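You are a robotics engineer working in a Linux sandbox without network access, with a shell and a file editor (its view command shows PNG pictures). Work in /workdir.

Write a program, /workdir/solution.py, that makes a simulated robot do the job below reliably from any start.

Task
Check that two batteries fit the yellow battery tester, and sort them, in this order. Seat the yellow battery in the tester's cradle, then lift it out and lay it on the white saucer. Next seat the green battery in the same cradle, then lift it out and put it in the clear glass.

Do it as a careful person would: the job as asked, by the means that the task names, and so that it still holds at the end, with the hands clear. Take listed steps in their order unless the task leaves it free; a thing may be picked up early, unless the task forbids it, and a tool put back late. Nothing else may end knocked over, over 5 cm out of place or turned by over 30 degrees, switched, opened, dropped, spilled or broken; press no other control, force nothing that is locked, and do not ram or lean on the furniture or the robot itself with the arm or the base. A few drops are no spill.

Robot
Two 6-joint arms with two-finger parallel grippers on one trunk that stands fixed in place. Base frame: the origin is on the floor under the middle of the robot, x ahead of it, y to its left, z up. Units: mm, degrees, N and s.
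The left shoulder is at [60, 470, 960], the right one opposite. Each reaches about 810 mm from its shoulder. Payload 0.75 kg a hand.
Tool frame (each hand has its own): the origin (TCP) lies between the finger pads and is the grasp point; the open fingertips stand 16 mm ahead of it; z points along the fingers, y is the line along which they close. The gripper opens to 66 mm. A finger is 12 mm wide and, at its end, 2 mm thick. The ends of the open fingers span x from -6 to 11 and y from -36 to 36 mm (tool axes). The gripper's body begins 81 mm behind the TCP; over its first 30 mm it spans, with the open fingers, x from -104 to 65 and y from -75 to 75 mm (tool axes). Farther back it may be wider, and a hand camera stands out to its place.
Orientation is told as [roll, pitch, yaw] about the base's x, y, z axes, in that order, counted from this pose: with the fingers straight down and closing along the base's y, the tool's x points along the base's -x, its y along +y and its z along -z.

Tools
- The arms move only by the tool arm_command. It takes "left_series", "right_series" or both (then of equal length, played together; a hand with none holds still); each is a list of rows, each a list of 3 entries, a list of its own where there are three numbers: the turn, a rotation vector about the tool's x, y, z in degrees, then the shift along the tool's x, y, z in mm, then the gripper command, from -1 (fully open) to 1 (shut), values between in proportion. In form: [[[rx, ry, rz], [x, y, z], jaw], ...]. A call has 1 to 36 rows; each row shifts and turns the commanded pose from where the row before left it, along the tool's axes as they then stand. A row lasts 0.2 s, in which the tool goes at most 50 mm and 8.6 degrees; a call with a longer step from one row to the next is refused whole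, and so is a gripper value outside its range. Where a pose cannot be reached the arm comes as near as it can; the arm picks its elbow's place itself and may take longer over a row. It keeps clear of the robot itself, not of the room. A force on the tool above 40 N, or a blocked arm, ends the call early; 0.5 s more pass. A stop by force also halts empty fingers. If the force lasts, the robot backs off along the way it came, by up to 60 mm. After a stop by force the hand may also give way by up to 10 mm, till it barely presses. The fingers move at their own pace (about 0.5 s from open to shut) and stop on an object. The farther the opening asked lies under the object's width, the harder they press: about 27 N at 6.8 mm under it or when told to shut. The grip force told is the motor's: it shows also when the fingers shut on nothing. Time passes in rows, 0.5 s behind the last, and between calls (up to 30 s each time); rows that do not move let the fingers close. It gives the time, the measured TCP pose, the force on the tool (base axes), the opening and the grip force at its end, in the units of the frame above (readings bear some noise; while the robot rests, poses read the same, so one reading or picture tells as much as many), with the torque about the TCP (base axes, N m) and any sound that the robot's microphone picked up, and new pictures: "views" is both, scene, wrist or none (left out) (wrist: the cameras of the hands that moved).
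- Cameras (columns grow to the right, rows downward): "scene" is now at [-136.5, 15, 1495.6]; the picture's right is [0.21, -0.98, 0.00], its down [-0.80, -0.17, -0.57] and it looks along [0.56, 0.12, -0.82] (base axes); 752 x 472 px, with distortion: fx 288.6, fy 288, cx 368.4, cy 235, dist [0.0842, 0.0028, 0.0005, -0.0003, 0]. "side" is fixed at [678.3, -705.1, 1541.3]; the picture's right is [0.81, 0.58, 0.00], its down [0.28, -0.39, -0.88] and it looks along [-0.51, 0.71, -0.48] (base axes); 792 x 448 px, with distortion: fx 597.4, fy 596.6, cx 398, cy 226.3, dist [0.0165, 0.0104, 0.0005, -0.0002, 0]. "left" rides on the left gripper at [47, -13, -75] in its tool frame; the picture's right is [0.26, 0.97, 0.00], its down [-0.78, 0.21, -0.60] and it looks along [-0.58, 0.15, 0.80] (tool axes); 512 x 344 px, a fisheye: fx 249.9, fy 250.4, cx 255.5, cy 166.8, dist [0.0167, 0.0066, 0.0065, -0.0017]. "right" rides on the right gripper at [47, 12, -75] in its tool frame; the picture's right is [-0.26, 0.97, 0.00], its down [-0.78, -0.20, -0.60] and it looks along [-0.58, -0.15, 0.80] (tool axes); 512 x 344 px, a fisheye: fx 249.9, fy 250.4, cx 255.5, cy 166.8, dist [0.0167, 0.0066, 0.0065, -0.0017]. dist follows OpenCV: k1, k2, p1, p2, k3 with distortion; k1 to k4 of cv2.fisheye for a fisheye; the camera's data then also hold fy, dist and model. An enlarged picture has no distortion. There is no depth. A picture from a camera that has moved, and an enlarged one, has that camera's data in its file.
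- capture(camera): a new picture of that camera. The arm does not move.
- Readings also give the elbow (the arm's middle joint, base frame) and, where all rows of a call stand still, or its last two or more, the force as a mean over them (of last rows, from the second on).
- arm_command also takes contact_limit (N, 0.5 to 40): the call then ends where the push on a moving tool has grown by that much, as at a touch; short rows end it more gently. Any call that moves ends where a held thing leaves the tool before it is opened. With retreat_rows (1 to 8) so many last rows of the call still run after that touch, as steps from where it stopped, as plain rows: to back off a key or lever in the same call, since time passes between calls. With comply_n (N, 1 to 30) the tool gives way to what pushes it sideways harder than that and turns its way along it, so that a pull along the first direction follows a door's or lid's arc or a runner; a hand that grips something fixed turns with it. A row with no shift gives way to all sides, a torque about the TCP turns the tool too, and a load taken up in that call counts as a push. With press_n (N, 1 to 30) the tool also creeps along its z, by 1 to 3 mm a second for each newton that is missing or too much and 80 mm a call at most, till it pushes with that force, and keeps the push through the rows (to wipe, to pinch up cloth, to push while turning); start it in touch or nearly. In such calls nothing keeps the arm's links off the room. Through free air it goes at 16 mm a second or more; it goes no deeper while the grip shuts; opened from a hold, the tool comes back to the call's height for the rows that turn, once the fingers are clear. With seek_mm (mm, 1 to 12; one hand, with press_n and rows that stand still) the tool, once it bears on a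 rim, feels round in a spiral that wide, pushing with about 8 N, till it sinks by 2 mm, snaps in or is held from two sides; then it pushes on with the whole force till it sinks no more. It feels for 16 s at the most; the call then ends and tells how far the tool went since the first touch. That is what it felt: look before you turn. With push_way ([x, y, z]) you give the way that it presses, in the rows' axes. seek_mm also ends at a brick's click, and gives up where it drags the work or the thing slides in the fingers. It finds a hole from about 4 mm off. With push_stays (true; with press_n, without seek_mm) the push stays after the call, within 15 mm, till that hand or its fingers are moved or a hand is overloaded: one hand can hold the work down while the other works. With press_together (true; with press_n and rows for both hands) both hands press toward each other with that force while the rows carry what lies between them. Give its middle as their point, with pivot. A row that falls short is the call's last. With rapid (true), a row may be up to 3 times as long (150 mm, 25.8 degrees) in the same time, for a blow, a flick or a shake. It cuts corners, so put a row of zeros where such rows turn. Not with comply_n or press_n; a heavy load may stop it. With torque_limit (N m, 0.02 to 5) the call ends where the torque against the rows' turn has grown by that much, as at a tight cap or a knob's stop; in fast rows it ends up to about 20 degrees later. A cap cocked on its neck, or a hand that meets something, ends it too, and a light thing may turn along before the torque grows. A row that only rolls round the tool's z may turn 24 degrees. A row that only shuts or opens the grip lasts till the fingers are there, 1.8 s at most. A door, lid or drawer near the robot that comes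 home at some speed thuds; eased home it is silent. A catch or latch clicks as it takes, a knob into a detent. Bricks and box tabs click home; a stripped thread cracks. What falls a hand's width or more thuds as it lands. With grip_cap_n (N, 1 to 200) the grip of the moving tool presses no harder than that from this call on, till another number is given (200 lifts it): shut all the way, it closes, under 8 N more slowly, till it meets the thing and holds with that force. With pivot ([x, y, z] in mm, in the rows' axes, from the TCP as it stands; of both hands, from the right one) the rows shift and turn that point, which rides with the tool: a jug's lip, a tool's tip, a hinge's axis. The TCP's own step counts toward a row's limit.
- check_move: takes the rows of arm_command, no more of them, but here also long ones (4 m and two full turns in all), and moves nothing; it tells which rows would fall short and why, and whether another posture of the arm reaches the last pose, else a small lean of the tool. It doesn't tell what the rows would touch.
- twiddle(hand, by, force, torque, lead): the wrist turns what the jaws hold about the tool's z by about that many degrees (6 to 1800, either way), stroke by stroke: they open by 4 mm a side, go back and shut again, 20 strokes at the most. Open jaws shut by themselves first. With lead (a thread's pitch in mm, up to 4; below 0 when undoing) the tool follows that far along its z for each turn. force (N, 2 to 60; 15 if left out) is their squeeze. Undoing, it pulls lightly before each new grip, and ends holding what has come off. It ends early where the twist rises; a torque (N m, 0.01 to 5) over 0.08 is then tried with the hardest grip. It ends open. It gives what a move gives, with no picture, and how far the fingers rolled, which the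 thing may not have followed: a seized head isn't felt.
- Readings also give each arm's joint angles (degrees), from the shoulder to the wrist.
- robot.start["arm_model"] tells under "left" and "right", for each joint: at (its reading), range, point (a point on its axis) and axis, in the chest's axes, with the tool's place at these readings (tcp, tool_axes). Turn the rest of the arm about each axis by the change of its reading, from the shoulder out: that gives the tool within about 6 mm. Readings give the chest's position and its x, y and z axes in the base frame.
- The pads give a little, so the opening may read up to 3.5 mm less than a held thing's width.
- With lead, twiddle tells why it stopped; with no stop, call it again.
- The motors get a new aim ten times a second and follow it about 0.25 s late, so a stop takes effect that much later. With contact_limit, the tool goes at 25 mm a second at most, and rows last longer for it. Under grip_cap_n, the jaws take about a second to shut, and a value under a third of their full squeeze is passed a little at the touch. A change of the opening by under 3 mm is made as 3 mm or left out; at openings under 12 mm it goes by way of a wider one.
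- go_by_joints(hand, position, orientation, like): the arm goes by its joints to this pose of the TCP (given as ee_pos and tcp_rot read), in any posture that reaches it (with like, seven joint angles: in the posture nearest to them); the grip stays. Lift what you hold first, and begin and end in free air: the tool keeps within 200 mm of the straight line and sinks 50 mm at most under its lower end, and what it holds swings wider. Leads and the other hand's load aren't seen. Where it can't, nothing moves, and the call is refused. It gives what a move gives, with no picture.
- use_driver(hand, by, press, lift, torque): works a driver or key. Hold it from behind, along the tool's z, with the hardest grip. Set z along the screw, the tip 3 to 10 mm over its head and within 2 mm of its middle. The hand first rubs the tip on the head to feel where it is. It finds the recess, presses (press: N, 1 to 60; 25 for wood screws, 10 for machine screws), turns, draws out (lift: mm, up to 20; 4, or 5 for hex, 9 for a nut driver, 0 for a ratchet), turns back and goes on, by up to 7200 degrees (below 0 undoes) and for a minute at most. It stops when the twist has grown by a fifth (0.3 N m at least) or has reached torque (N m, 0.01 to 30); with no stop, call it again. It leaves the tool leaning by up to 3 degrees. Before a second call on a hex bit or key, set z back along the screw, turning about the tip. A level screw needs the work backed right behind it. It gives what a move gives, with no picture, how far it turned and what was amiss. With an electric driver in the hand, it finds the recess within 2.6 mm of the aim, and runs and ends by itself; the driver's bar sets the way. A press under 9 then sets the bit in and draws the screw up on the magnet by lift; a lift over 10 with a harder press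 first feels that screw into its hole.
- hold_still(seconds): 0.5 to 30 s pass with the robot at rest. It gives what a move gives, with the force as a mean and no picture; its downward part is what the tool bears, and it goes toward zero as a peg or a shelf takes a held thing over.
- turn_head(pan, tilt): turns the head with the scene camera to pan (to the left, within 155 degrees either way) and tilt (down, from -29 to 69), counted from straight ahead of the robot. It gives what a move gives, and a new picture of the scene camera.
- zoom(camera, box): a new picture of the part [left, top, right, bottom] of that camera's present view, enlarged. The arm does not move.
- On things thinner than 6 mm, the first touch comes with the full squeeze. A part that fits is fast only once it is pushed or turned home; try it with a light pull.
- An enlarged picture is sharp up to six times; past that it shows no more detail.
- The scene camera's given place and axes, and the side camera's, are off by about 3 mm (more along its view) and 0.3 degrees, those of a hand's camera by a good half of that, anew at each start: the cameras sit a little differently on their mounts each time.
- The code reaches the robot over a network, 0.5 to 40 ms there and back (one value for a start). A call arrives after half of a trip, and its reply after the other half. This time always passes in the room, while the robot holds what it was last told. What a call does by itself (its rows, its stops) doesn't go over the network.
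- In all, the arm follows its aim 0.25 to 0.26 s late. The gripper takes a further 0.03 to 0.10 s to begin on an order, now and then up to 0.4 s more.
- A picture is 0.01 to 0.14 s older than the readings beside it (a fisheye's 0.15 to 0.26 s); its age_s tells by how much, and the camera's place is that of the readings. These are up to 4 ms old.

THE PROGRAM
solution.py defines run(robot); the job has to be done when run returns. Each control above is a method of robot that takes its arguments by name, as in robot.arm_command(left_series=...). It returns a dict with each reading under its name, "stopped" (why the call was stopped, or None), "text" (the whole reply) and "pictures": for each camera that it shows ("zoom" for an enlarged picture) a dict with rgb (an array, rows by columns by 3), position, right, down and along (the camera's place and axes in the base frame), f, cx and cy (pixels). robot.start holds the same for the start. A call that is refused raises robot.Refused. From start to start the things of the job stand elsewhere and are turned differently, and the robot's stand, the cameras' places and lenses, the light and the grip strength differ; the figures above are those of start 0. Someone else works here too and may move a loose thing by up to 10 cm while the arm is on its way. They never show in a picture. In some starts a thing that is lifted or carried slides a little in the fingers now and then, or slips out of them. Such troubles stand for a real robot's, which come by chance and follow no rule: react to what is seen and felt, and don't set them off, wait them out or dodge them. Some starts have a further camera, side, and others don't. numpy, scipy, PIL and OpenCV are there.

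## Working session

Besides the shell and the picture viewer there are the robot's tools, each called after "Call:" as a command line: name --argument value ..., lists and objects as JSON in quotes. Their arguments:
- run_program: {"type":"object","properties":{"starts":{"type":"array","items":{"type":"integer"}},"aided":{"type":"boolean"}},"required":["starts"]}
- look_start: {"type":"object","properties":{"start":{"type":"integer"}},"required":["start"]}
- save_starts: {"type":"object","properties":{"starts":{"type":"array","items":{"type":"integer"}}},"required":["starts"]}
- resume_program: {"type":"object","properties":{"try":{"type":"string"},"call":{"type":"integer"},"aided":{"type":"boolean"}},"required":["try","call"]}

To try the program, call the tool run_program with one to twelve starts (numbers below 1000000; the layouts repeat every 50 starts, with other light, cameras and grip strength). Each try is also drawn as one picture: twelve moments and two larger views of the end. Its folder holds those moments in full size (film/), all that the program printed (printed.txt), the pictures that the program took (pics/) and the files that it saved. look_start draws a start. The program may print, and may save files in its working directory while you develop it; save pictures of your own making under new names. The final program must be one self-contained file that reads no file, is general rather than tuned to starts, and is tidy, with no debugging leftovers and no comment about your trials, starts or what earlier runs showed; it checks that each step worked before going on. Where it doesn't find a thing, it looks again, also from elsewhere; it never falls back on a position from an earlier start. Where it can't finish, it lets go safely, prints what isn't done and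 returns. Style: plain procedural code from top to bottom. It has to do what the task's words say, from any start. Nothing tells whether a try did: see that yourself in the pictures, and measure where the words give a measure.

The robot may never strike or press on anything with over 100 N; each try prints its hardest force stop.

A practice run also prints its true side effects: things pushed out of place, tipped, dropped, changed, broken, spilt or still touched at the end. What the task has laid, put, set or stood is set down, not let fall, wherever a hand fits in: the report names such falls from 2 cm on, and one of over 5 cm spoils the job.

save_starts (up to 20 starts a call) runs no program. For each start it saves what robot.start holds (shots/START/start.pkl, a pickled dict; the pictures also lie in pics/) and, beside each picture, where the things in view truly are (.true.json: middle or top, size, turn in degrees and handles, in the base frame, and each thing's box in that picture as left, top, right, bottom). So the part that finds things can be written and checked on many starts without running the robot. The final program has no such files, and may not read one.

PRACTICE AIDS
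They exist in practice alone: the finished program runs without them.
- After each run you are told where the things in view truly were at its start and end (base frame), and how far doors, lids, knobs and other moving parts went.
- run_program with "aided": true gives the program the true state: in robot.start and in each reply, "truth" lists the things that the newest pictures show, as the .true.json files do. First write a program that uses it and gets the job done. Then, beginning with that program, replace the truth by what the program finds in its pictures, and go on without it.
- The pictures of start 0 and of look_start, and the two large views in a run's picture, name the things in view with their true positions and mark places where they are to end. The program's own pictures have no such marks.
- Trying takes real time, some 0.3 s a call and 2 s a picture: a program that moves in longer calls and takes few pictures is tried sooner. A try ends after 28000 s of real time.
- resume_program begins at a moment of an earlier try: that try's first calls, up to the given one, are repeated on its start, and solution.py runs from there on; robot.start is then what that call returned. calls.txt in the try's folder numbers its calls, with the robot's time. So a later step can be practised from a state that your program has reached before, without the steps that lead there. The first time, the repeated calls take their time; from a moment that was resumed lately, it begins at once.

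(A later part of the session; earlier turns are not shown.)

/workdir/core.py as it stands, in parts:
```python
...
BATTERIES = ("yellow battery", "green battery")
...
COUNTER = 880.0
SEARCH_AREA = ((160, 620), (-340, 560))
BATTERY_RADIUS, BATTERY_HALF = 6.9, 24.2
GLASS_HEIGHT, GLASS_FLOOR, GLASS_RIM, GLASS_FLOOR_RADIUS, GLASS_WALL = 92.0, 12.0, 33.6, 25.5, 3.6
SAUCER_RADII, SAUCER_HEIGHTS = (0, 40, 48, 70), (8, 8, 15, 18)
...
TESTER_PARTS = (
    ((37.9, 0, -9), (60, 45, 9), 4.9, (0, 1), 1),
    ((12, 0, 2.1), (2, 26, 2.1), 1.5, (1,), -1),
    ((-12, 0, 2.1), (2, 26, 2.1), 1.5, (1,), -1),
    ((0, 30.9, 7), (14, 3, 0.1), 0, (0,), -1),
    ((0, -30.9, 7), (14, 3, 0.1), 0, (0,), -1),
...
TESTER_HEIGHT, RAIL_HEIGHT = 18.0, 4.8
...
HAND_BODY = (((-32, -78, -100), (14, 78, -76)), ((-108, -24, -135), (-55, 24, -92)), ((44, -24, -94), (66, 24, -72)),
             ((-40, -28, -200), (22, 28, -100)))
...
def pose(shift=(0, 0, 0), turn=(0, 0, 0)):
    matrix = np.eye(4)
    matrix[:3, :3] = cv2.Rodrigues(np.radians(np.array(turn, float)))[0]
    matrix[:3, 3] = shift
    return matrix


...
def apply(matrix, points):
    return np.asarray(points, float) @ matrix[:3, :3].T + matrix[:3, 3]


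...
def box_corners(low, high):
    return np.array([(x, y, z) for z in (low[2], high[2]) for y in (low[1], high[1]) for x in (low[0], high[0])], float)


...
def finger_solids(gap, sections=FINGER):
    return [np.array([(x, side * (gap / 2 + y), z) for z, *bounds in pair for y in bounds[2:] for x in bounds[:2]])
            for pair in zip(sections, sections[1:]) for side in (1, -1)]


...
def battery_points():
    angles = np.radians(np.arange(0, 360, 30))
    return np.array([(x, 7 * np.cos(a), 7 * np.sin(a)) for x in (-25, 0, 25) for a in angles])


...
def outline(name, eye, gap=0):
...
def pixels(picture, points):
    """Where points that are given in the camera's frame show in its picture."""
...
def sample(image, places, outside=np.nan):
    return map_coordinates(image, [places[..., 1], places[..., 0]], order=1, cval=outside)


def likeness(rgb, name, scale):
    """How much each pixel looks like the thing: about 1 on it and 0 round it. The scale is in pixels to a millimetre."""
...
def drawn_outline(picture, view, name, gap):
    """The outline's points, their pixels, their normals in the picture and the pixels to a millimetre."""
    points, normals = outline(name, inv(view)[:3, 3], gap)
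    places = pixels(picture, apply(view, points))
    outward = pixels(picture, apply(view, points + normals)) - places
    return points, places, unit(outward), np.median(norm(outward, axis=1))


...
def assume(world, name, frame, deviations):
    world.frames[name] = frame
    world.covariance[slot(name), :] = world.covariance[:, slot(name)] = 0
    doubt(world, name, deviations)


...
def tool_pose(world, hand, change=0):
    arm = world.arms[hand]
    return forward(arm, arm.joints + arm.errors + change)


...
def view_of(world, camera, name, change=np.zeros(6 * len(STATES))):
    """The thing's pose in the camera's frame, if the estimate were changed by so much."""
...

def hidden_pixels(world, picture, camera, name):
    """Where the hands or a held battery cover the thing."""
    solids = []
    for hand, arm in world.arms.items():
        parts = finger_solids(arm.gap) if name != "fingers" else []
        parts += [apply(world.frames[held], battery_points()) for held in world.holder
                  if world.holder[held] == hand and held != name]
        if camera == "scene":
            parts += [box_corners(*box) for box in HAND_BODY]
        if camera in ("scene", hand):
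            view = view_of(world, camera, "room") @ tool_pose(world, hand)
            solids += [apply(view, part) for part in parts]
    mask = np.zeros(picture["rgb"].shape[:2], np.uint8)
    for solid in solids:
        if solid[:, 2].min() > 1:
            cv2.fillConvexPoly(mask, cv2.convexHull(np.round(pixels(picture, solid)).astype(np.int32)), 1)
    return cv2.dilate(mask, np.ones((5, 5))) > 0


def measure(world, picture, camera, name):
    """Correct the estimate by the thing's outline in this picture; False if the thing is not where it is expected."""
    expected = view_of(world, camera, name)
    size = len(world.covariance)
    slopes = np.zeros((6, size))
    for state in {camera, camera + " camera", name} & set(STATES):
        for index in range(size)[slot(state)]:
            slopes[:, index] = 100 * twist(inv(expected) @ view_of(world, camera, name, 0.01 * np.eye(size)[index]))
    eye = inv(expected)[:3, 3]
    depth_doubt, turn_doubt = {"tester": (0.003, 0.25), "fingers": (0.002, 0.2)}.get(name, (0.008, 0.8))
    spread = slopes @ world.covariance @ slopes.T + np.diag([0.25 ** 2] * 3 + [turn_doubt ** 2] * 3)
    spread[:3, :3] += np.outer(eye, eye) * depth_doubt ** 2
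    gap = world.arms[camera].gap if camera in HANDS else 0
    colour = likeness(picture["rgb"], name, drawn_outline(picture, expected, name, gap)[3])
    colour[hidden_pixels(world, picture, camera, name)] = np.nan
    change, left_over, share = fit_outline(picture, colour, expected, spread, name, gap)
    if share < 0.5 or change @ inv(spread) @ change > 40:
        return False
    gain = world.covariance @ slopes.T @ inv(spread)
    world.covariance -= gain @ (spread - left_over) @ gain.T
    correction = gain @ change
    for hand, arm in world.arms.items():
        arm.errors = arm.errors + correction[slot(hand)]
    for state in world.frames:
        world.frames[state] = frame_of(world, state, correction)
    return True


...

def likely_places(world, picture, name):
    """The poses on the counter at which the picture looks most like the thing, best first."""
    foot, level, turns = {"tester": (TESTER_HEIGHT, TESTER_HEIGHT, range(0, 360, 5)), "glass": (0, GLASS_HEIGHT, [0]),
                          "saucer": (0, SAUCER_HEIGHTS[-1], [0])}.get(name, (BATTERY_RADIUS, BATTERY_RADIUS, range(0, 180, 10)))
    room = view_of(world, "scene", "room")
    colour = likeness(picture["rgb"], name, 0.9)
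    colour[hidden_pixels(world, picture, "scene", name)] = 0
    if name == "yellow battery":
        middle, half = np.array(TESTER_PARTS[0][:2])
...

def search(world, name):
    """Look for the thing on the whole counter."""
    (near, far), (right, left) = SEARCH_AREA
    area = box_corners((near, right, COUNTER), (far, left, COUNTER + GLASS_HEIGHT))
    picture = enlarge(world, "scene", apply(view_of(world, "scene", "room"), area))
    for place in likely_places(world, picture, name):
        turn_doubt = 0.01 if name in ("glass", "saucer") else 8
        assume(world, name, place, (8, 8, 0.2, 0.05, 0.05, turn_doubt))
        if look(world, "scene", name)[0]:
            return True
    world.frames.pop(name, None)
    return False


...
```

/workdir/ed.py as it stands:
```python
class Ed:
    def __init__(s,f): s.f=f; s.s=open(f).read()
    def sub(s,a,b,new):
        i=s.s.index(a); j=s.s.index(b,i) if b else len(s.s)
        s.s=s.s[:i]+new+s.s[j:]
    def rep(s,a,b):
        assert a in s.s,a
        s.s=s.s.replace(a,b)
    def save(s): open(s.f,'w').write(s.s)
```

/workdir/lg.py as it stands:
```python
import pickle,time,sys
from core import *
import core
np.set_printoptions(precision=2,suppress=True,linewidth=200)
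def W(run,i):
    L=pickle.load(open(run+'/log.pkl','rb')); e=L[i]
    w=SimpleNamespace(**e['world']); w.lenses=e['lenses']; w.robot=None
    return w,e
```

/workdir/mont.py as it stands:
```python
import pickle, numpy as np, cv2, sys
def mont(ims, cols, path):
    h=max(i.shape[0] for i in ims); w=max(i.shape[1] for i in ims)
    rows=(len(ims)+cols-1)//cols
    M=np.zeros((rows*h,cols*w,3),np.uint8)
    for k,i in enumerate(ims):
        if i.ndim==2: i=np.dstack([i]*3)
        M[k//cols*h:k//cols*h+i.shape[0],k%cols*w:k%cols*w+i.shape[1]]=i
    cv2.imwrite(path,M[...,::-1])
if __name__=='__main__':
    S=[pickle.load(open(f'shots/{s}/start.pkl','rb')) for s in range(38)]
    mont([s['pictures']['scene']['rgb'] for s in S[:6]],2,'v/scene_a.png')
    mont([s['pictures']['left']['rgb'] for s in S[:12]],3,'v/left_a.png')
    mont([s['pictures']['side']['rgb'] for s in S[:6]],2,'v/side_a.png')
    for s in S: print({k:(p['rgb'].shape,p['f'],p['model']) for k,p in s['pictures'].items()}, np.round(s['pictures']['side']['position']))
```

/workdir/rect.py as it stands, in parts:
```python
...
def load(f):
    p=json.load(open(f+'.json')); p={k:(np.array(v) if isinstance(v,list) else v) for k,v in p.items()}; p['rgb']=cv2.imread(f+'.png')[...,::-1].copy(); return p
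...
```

View /workdir/v/a.png

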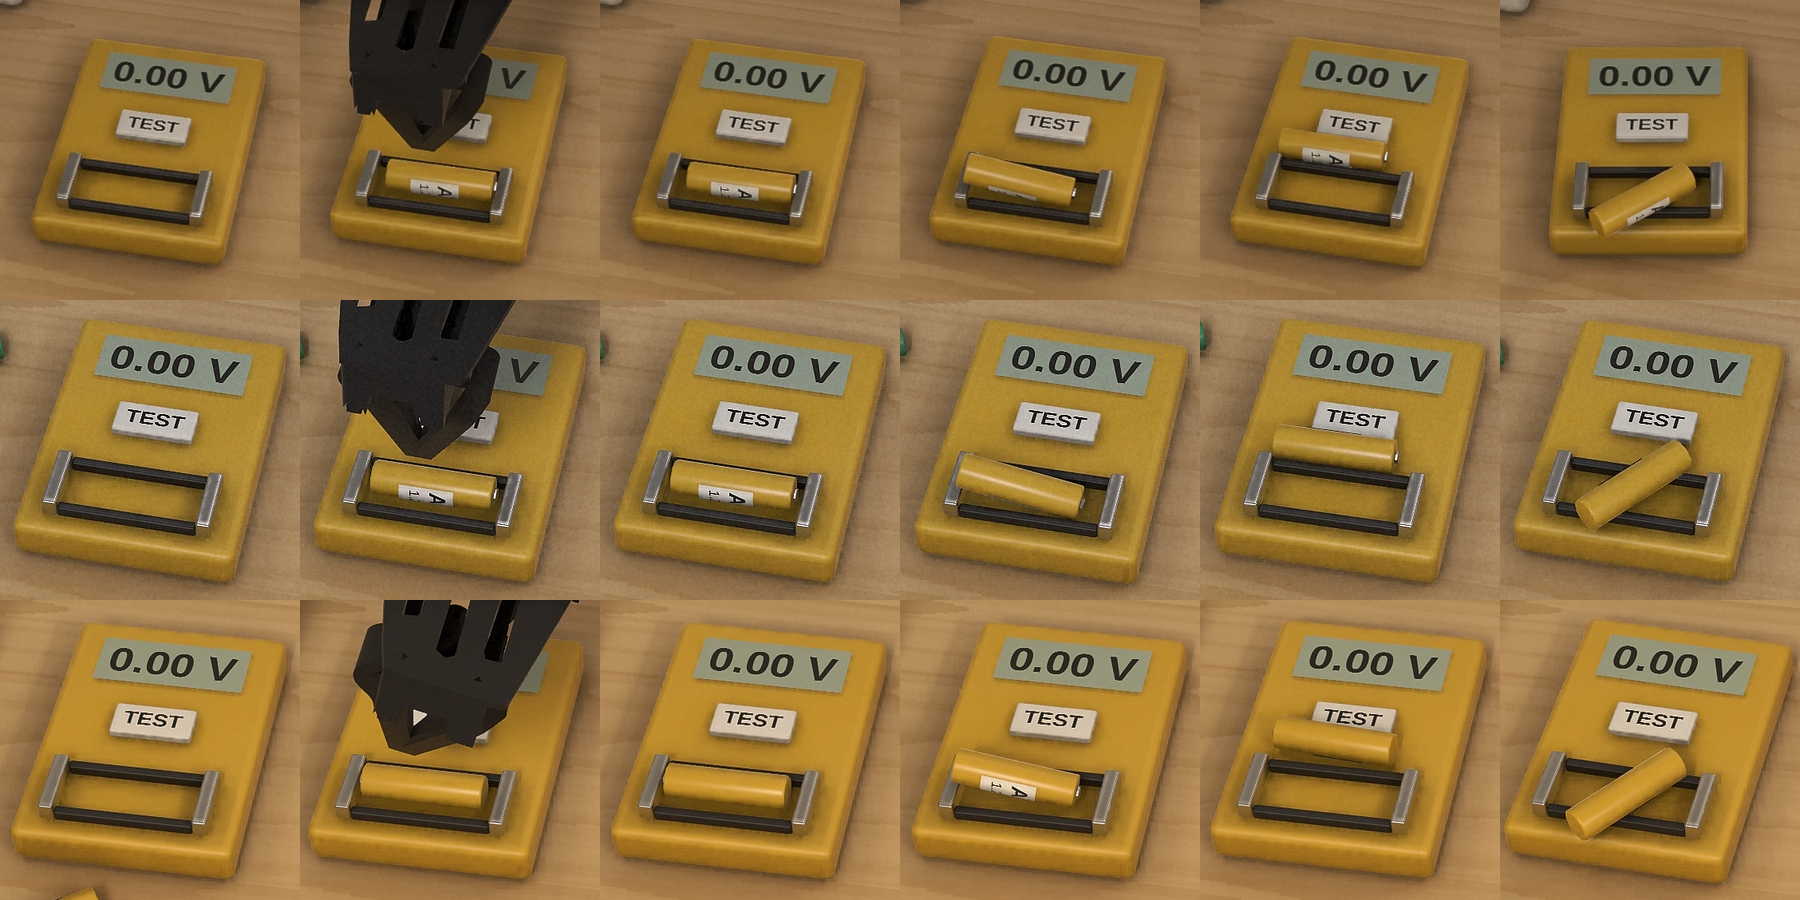

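View /workdir/v/b.png

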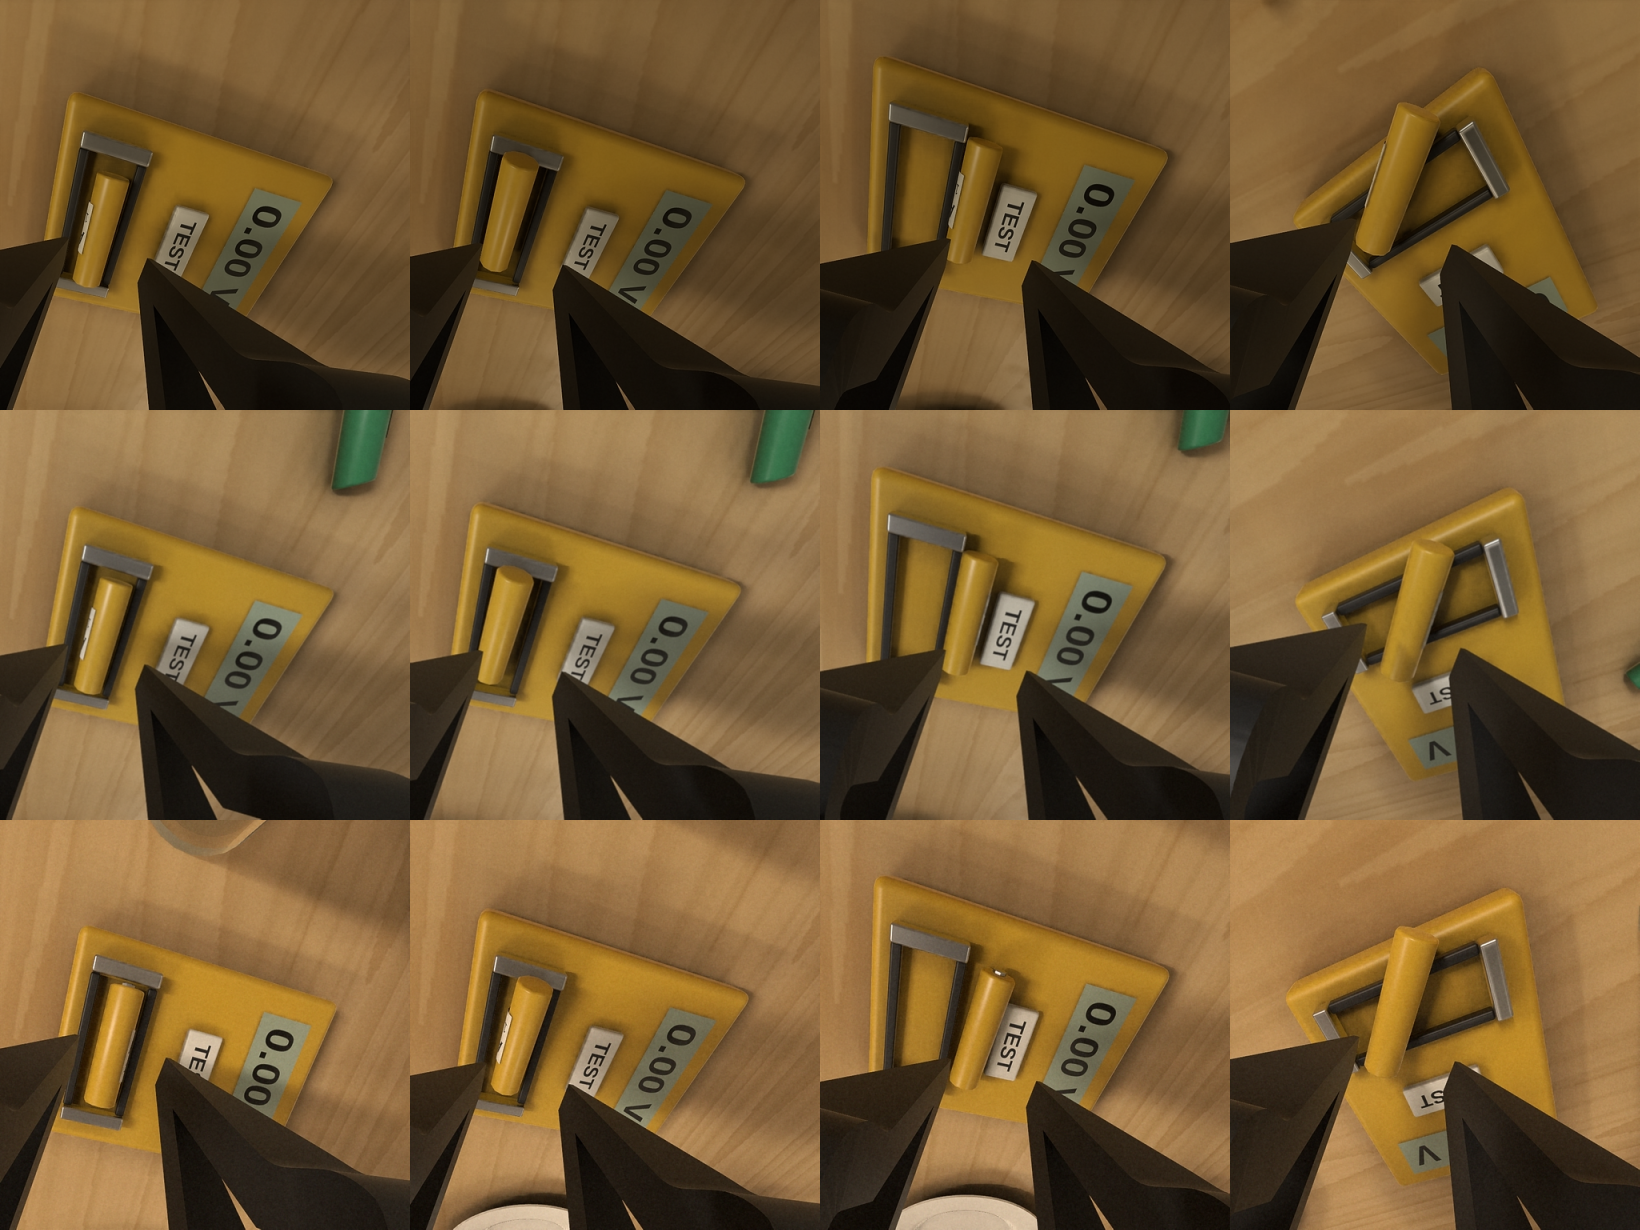

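```bash
cd /workdir && cp core.py core_v2.py && cat > e1.py <<'E'
from ed import Ed
e=Ed('core.py')
e.sub('def hidden_pixels','def measure(','''def silhouette(picture, solids):
    """The pixels that these convex solids cover; their corners are given in the camera's frame."""
    mask = np.zeros(picture["rgb"].shape[:2], np.uint8)
    for solid in solids:
        if solid[:, 2].min() > 1:
            cv2.fillConvexPoly(mask, cv2.convexHull(np.round(pixels(picture, solid)).astype(np.int32)), 1)
    return cv2.dilate(mask, np.ones((5, 5))) > 0


def hidden_pixels(world, picture, camera, name):
    """Where the hands or a held battery cover the thing."""
    solids = []
    for hand, arm in world.arms.items():
        parts = finger_solids(arm.gap) if name != "fingers" else []
        parts += [apply(world.frames[held], battery_points()) for held in world.holder
                  if world.holder[held] == hand and held != name]
        if camera == "scene":
            parts += [box_corners(*box) for box in HAND_BODY]
        if camera in ("scene", hand):
            view = view_of(world, camera, "room") @ tool_pose(world, hand)
            solids += [apply(view, part) for part in parts]
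    return silhouette(picture, solids)


def colour_of(world, picture, camera, name, scale):
    """The likeness to the thing, unknown where it is hidden. Before the tester, the yellow battery shows by being lighter."""
    colour = likeness(picture["rgb"], name, scale)
    if name == "yellow battery":
        middle, half = np.array(TESTER_PARTS[0][:2])
        body = silhouette(picture, [apply(view_of(world, camera, "tester"), box_corners(middle - half, middle + half))])
        light = np.log(cv2.GaussianBlur(picture["rgb"][..., 0].astype(np.float32), (0, 0), 0.8) + 5)
        if np.any(colour[body] > 0.8):
            colour[body] *= np.clip(1 + (light[body] - np.median(light[body & (colour > 0.8)])) / SH[0], 0, SH[1])
    colour[hidden_pixels(world, picture, camera, name)] = np.nan
    return colour
SH=[0.5,1.4]


''')
e.rep('''    colour = likeness(picture["rgb"], name, drawn_outline(picture, expected, name, gap)[3])
    colour[hidden_pixels(world, picture, camera, name)] = np.nan
    change''','''    colour = colour_of(world, picture, camera, name, drawn_outline(picture, expected, name, gap)[3])
    change''')
e.save()
E
python e1.py && cat > t6.py <<'E'
from lg import *
from mont import mont
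import copy
name='yellow battery'
ims=[];ims2=[]
for s in (3,7,8):
    L=pickle.load(open(f'runs/013_start{s}/log.pkl','rb'))
    def F(i):
        e=L[i]; w=SimpleNamespace(**e['world']); w.lenses=e['lenses']
        return (np.nan_to_num(colour_of(w,e['picture'],e['camera'],name,2))*160).astype(np.uint8)
    for i in (0,2,6,12,15,18):
        ims.append(F(i)[86:386,226:526])
    for i in (1,4,7,10,13,16):
        ims.append(F(i)[90:390,20:320])
mont(ims,6,'v/a.png')
im=cv2.imread('v/a.png');cv2.imwrite('v/a.png',cv2.resize(im,None,fx=.75,fy=.75,interpolation=cv2.INTER_AREA))
E
python t6.py
```

```text
(no output)
```

View /workdir/v/a.png

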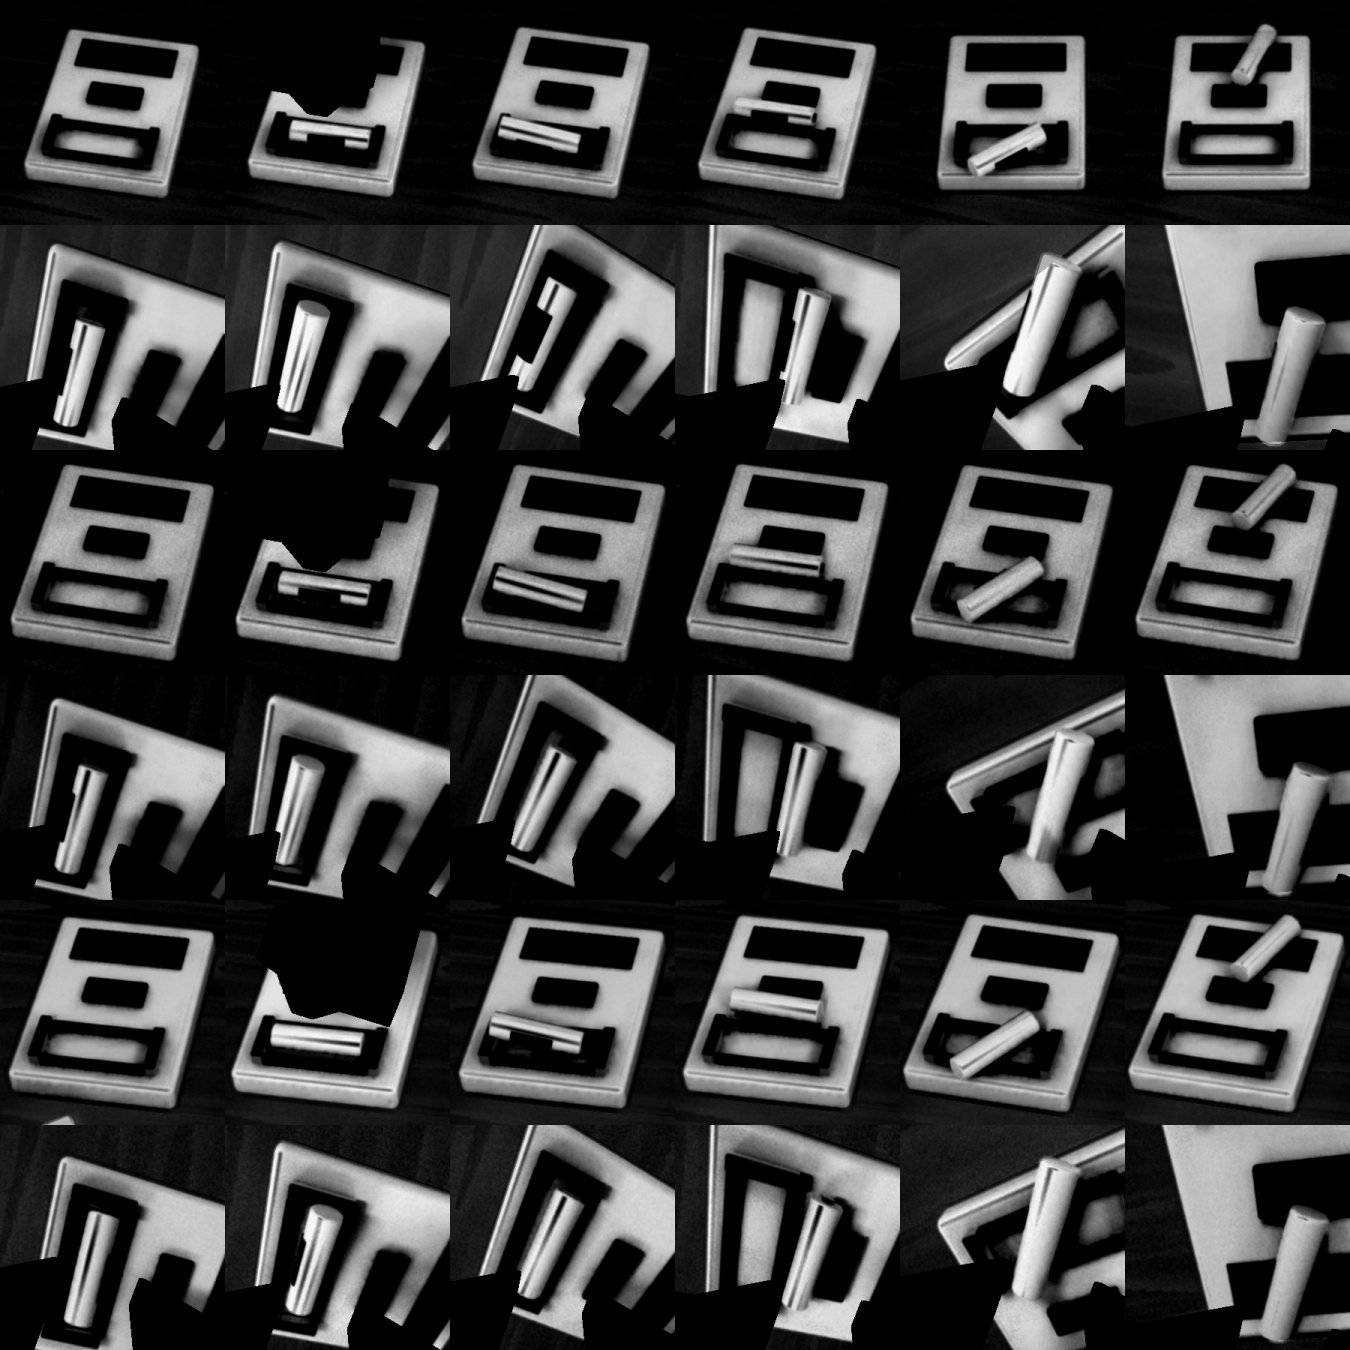

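```bash
cd /workdir && cat > e2.py <<'E'
from ed import Ed
e=Ed('core.py')
e.sub('def likely_places','def search(','''def ground(world, places, parts=TESTER_PARTS):
    """How high the counter, the saucer or the tester is at each place."""
    heights = np.full(len(places), COUNTER)
    if "saucer" in world.frames:
        radius = norm(places[:, :2] - world.frames["saucer"][:2, 3], axis=1)
        heights += np.interp(radius, SAUCER_RADII, SAUCER_HEIGHTS, right=0)
    if "tester" in world.frames:
        local = apply(inv(world.frames["tester"]), np.c_[places[:, :2], heights])
        for middle, half, *_ in parts:
            heights[np.all(abs(local - middle)[:, :2] < half[:2], axis=1)] = COUNTER + TESTER_HEIGHT + middle[2] + half[2]
    return heights


def likely_places(world, picture, camera, name):
    """The poses at which the picture looks most like the thing, best first."""
    foot, level, turns = {"tester": (TESTER_HEIGHT, TESTER_HEIGHT, range(0, 360, 5)), "glass": (0, GLASS_HEIGHT, [0]),
                          "saucer": (0, SAUCER_HEIGHTS[-1], [0])}.get(name, (BATTERY_RADIUS, BATTERY_RADIUS, range(0, 180, 10)))
    room = view_of(world, camera, "room")
    scale = 0.8 * picture["f"] / (inv(room)[2, 3] - COUNTER - level)
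    colour = np.nan_to_num(colour_of(world, picture, camera, name, np.clip(scale, 0.5, 5)))
    x, y = np.meshgrid(np.arange(*SEARCH_AREA[0]), np.arange(*SEARCH_AREA[1]), indexing="ij")
    base = np.full(x.shape, COUNTER)
    if name in BATTERIES:
        base = ground(world, np.c_[x.ravel(), y.ravel()], TESTER_PARTS[:1]).reshape(x.shape)
        base = cv2.dilate(base, np.ones((11, 11)))
    plane = apply(room, np.c_[x.ravel(), y.ravel(), base.ravel() + level])
    from_above = sample(colour, pixels(picture, plane), 0).reshape(x.shape)
    scores = []
    for turn in turns:
        points, normals = (apply(pose(turn=(0, 0, turn)), part) for part in outline(name, np.array([1.0, 1, 2000])))
        radius = int(abs(points[:, :2]).max()) + 8
        kernel = np.zeros((2 * radius + 1, 2 * radius + 1), np.float32)
        for offset, weight in ((-1.8, 1), (2 if name == "tester" else 3, -1)):
            cells = np.round(points + offset * normals).astype(int) + radius
            np.add.at(kernel, (cells[:, 0], cells[:, 1]), weight / len(points))
        scores.append(cv2.filter2D(from_above, -1, kernel, borderType=cv2.BORDER_CONSTANT))
    best, best_turn = np.max(scores, axis=0), np.argmax(scores, axis=0)
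    places = []
    while len(places) < 6 and best.max() > 0.2:
        cell = np.unravel_index(best.argmax(), best.shape)
        places.append(pose((x[cell], y[cell], base[cell] + foot), (0, 0, turns[best_turn[cell]])))
        best[np.hypot(x - x[cell], y - y[cell]) < 12] = 0
    return places


''')
e.save()
E
python e2.py && cat > t7.py <<'E'
from lg import *
import copy
name='yellow battery'
last={}
f0=core.fit_outline
def f(*a):
    o=f0(*a); last['o']=o; last['chi']=o[0]@inv(a[3])@o[0]; return o
core.fit_outline=f
def loc(w):
    l=inv(w.frames['tester'])@w.frames[name]; a=l[:3,0]*np.sign(l[1,0])
    return np.round(np.r_[l[:3,3],np.degrees(np.arctan2(a[1],a[0])),np.degrees(np.arcsin(a[2]))],1)
for s in (3,5,7,8):
    L=pickle.load(open(f'runs/013_start{s}/log.pkl','rb'))
    for i,e in enumerate(L):
        if e['tag']=='hover' and e['camera']=='scene': continue
        w=SimpleNamespace(**e['world']); w.lenses=e['lenses']; t=e['truth']
        out=[]
        for p in likely_places(w,e['picture'],e['camera'],name):
            v=copy.deepcopy(w); assume(v,name,p,(3,3,2,.01,4,8))
            ok=measure(v,e['picture'],e['camera'],name)
            l=inv(view_of(w,e['camera'],'tester'))@view_of(w,e['camera'],'room')@p@pose(last['o'][0][:3],last['o'][0][3:])
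            true=t is not None and norm(l[:2,3]-t[:2,3])<7
            out.append(('*' if true else '')+'%.2f'%last['o'][2])
        print(s,i,e['camera'],None if t is None else np.round(t[:3,3]),' '.join(out))
E
time python t7.py
```

```text
3 0 scene None 0.78 0.58 0.65 0.33 0.73 0.22
3 1 left [ 2. -3.  7.] *0.80 *0.80 0.57 *0.80 0.48 0.49
3 3 scene [ 2. -3.  7.] *0.72 0.60 0.67 *0.73 *0.68 0.40
3 4 left [-2.  6. 11.] *1.00 0.54 *0.89 *1.00 0.62 0.58
3 6 scene [-2.  6. 11.] *0.80 0.68 0.58 *0.82 *0.82 0.43
3 7 left [-3.  2.  7.] *0.81 0.58 0.60 0.58 0.43 0.47
3 9 scene [-3.  2.  7.] *0.78 0.62 0.68 *0.78 *0.78 0.35
3 10 left [21.  6.  7.] 0.98 0.53 *0.66 0.53 0.60 0.58
3 12 scene [21.  6.  7.] 0.70 0.62 0.67 0.80 0.65 0.62
3 13 left [-13.   1.  12.] *1.02 0.53 0.40 0.49 0.44 0.40
3 15 scene [-13.   1.  12.] *0.63 0.28 0.67 *0.63 0.43 0.45
3 16 left [68. -9.  9.] *0.85 0.55 0.57 0.38 0.57 0.33
3 18 scene [68. -9.  9.] 0.68 *0.78 0.28 0.67 0.38 0.77
3 19 left [24. -5.  7.] 0.73 0.62 0.60 0.78 0.47 0.68
3 21 scene [24. -5.  7.] 0.72 0.90 0.90 0.92 0.67 0.43
5 0 scene None 1.00 0.68 0.58 0.60 0.57 1.00
5 1 left [2. 3. 7.] *0.85 *0.85 0.47 0.53 *0.85 0.60
5 3 scene [2. 3. 7.] 0.63 0.57 0.92 0.60 0.92 0.40
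5 4 left [-1.  5. 11.] *0.69 0.63 0.57 0.47 0.47 0.42
5 6 scene [-1.  5. 11.] 0.77 0.60 0.55 *0.77 0.77 0.20
5 7 left [ -91. -125. -891.] 0.88 0.62 0.60 0.61 0.45 0.62
5 9 scene [ -91. -125. -891.] 0.65 0.58 0.53 0.53 0.58 0.23
7 0 scene None 0.68 0.62 0.57 0.40 0.53 0.52
7 1 left [2. 0. 7.] *0.80 0.45 0.49 *0.80 0.43 0.48
7 3 scene [2. 0. 7.] 0.68 0.65 0.38 *0.63 0.38 0.38
7 4 left [-3.  5. 11.] *1.00 0.63 0.65 0.45 0.57 0.47
7 6 scene [-3.  5. 11.] *0.90 0.65 *0.90 0.38 *0.90 0.43
7 7 left [ 3. -2.  7.] *0.96 *0.98 0.47 *1.00 0.52 0.55
7 9 scene [ 3. -2.  7.] 0.68 0.62 0.40 0.38 0.43 0.38
7 10 left [21.  5.  7.] 0.62 0.98 *0.58 0.50 *0.57 0.47
7 12 scene [21.  5.  7.] 0.52 0.67 0.62 0.50 0.40 0.53
7 13 left [-2. -1. 12.] *0.58 0.24 0.57 0.43 0.45 *0.72
7 15 scene [-2. -1. 12.] *0.77 0.63 0.40 *0.78 0.38 0.38
7 16 left [70. -7.  9.] *0.72 0.55 0.55 0.55 0.37 0.45
7 18 scene [70. -7.  9.] 0.68 *0.78 0.62 0.60 0.42 0.62
7 19 left [2. 1. 7.] *0.90 *0.90 0.60 *0.83 0.19 0.48
7 21 scene [2. 1. 7.] 0.67 0.62 0.40 0.68 0.40 0.40
8 0 scene None 0.92 0.62 0.62 0.58 0.35 0.60
8 1 left [1. 1. 7.] *0.83 *0.83 0.53 0.43 0.53 *0.83
8 3 scene [1. 1. 7.] 0.95 0.60 0.97 0.60 0.97 0.42
8 4 left [ 2.  5. 11.] *0.85 *0.67 *0.63 0.55 0.50 0.48
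8 6 scene [ 2.  5. 11.] 0.60 0.58 0.43 0.42 0.37 0.62
8 7 left [3. 0. 7.] *1.02 *1.02 0.58 0.47 0.58 *0.96
8 9 scene [3. 0. 7.] 0.65 0.58 0.58 0.42 0.43 0.43
8 10 left [24.  3.  7.] 0.64 0.98 0.55 0.62 0.62 0.62
8 12 scene [24.  3.  7.] 0.65 0.60 0.65 0.63 0.57 0.70
8 13 left [-6. -3. 12.] *0.78 0.08 0.40 0.60 0.43 *0.77
8 15 scene [-6. -3. 12.] *0.70 0.62 0.57 *0.73 0.42 0.42
8 16 left [68. -7.  9.] *0.87 0.55 0.55 0.55 0.37 0.33
8 18 scene [68. -7.  9.] *0.80 0.68 0.62 0.30 0.57 0.78
8 19 left [ 7. -8. 12.] 0.65 0.32 0.52 0.19 0.65 0.29
8 21 scene [ 7. -8. 12.] 0.62 *0.87 0.58 0.43 *0.88 0.90
real	0m32.936s
user	0m36.295s
sys	0m1.242s
```

```bash
cd /workdir && cat > e3.py <<'E'
from ed import Ed
e=Ed('core.py')
e.sub('def colour_of','def measure(','''def tester_shades(picture, view):
    """The picture's yellowness, weighted by lightness on the tester; also the tester's pixels and four marks on its top."""
    middle, half = np.array(TESTER_PARTS[0][:2])
    corners = box_corners(middle - half, middle + half + (0, 0, 2.5))
    body = silhouette(picture, [apply(view, corners)])
    colour = likeness(picture["rgb"], "tester", 1)
    light = np.log(cv2.GaussianBlur(picture["rgb"][..., 0].astype(np.float32), (0, 0), 0.8) + 5)
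    if np.any(colour[body] > 0.8):
        colour[body] *= np.clip(1 + (light[body] - np.median(light[body & (colour > 0.8)])) / SH[0], 0, SH[1])
    return colour, body, pixels(picture, apply(view, corners[4:])).astype(np.float32)


def colour_of(world, picture, camera, name, scale):
    """The likeness to the thing, unknown where it is hidden.

    The yellow battery has the tester's colour; there it shows as a change from the bare tester.
    """
    if name == "yellow battery":
        colour, body, marks = tester_shades(picture, view_of(world, camera, "tester"))
        bare, _, bare_marks = world.bare_tester
        bare = cv2.warpPerspective(bare, cv2.getPerspectiveTransform(bare_marks, marks), colour.shape[::-1])
        slack = np.ones((int(scale * (SH[2] if camera == "scene" else SH[3])) + 2 | 1,) * 2)
        colour[body] -= np.clip(colour, cv2.erode(bare, slack), cv2.dilate(bare, slack))[body]
    else:
        colour = likeness(picture["rgb"], name, scale)
    colour[hidden_pixels(world, picture, camera, name)] = np.nan
    return colour
SH=[0.5,1.4,0.5,2]


''')
e.save()
E
python e3.py && sed -i "s/w.lenses=e\['lenses'\]/w.lenses=e['lenses']; w0=SimpleNamespace(**L[0]['world']); w0.lenses=w.lenses; w.bare_tester=tester_shades(L[0]['picture'],view_of(w0,'scene','tester'))/" t6.py t7.py && sed -i "s/return (np.nan_to_num(colour_of(w,e\['picture'\],e\['camera'\],name,2))\*160)/return (np.nan_to_num(colour_of(w,e['picture'],e['camera'],name,2.3))*90+128)/" t6.py && python t6.py && python t7.py
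```

```text
3 0 scene None 0.71 0.14 0.32 0.13 0.10 0.50
3 1 left [ 2. -3.  7.] *0.78 0.48 0.58 0.50 0.48 0.74
3 3 scene [ 2. -3.  7.] *0.72 *0.40 *0.20 *0.72 0.13 0.15
3 4 left [-2.  6. 11.] *0.84 0.57 0.48 0.48 0.76 *0.74
3 6 scene [-2.  6. 11.] *0.77 *0.77 *0.75 *0.75 *0.77 0.15
3 7 left [-3.  2.  7.] 0.60 0.60 0.43 0.42 0.58 0.36
3 9 scene [-3.  2.  7.] 0.30 0.15 0.15 0.17 0.08 0.55
3 10 left [21.  6.  7.] 0.88 0.60 0.36 0.47 0.65 0.55
3 12 scene [21.  6.  7.] 0.37 0.35 *0.35 0.20 0.13 0.65
3 13 left [-13.   1.  12.] *0.72 0.66 0.45 0.13 *0.76 0.44
3 15 scene [-13.   1.  12.] *0.68 0.13 0.22 0.10 0.40 0.15
3 16 left [68. -9.  9.] *0.65 0.43 *0.70 0.22 0.40 0.33
3 18 scene [68. -9.  9.] *0.58 *0.58 0.38 0.20 0.20 0.43
3 19 left [24. -5.  7.] 0.63 0.58 0.45 *0.62 0.36 0.33
3 21 scene [24. -5.  7.] 0.30 0.32 *0.68 0.32 0.28 0.32
5 0 scene None 1.00 1.00 1.00 1.00 1.00 0.41
5 1 left [2. 3. 7.] *0.78 *0.78 *0.55 0.47 0.40 0.38
5 3 scene [2. 3. 7.] 0.93 0.90 0.92 *0.88 0.92 0.12
5 4 left [-1.  5. 11.] 0.47 0.52 0.45 0.33 0.33 0.36
5 6 scene [-1.  5. 11.] 0.75 0.75 *0.77 0.75 0.12 *0.73
5 7 left [ -91. -125. -891.] 0.45 0.38 0.42 0.40 0.47 0.41
5 9 scene [ -91. -125. -891.] 
7 0 scene None 
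7 1 left [2. 0. 7.] *0.38 *0.40 0.56 *0.30 0.19 0.40
7 3 scene [2. 0. 7.] *0.63 0.45 *0.20 0.17 *0.22 *0.43
7 4 left [-3.  5. 11.] 0.47 0.60 0.48 0.33 0.33 0.38
7 6 scene [-3.  5. 11.] *0.87 *0.87 *0.87 *0.88 *0.87 0.13
7 7 left [ 3. -2.  7.] *0.94 *0.93 *0.85 0.55 0.54 0.45
7 9 scene [ 3. -2.  7.] *0.95 *0.97 *0.95 *0.97 *0.97 *0.97
7 10 left [21.  5.  7.] 0.48 0.38 0.37 0.58 0.50 0.35
7 12 scene [21.  5.  7.] 0.42 0.42 0.10 0.10 0.42 0.15
7 13 left [-2. -1. 12.] *0.55 0.55 0.52 0.50 0.15 0.16
7 15 scene [-2. -1. 12.] *0.75 *0.75 0.15 *0.75 0.25 0.15
7 16 left [70. -7.  9.] *0.57 *0.57 0.32 0.37 0.17 0.58
7 18 scene [70. -7.  9.] *0.68 *0.62 0.72 0.20 0.12 0.13
7 19 left [2. 1. 7.] *0.87 0.45 0.47 *0.87 *0.88 0.67
7 21 scene [2. 1. 7.] *0.77 *0.77 *0.77 *0.75 *0.73 0.10
8 0 scene None 0.92 0.93 0.93 0.93 0.93 0.35
8 1 left [1. 1. 7.] *0.72 0.35 *0.72 0.38 0.37 0.37
8 3 scene [1. 1. 7.] 0.95 0.97 0.95 *0.93 0.95 0.10
8 4 left [ 2.  5. 11.] *0.85 0.48 0.37 *0.67 0.42 0.46
8 6 scene [ 2.  5. 11.] *0.62 *0.62 *0.48 0.13 0.10 0.12
8 7 left [3. 0. 7.] *0.96 *1.00 *0.94 0.49 0.41 0.39
8 9 scene [3. 0. 7.] *0.97 *0.97 *0.97 *0.97 *0.97 *0.97
8 10 left [24.  3.  7.] 0.58 0.38 0.63 0.91 0.57 0.40
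8 12 scene [24.  3.  7.] 0.32 0.27 0.32 *0.32 0.32 0.13
8 13 left [-6. -3. 12.] *0.63 0.55 *0.63 0.12 0.20 0.13
8 15 scene [-6. -3. 12.] *0.60 *0.65 0.30 0.13 0.12 0.10
8 16 left [68. -7.  9.] *0.65 0.53 *0.72 0.17 0.32 0.52
8 18 scene [68. -7.  9.] *0.67 *0.62 *0.67 0.18 0.15 0.18
8 19 left [ 7. -8. 12.] *0.59 0.67 0.49 0.38 0.25 0.35
8 21 scene [ 7. -8. 12.] *0.80 *0.82 *0.82 0.23 0.27 0.22
```

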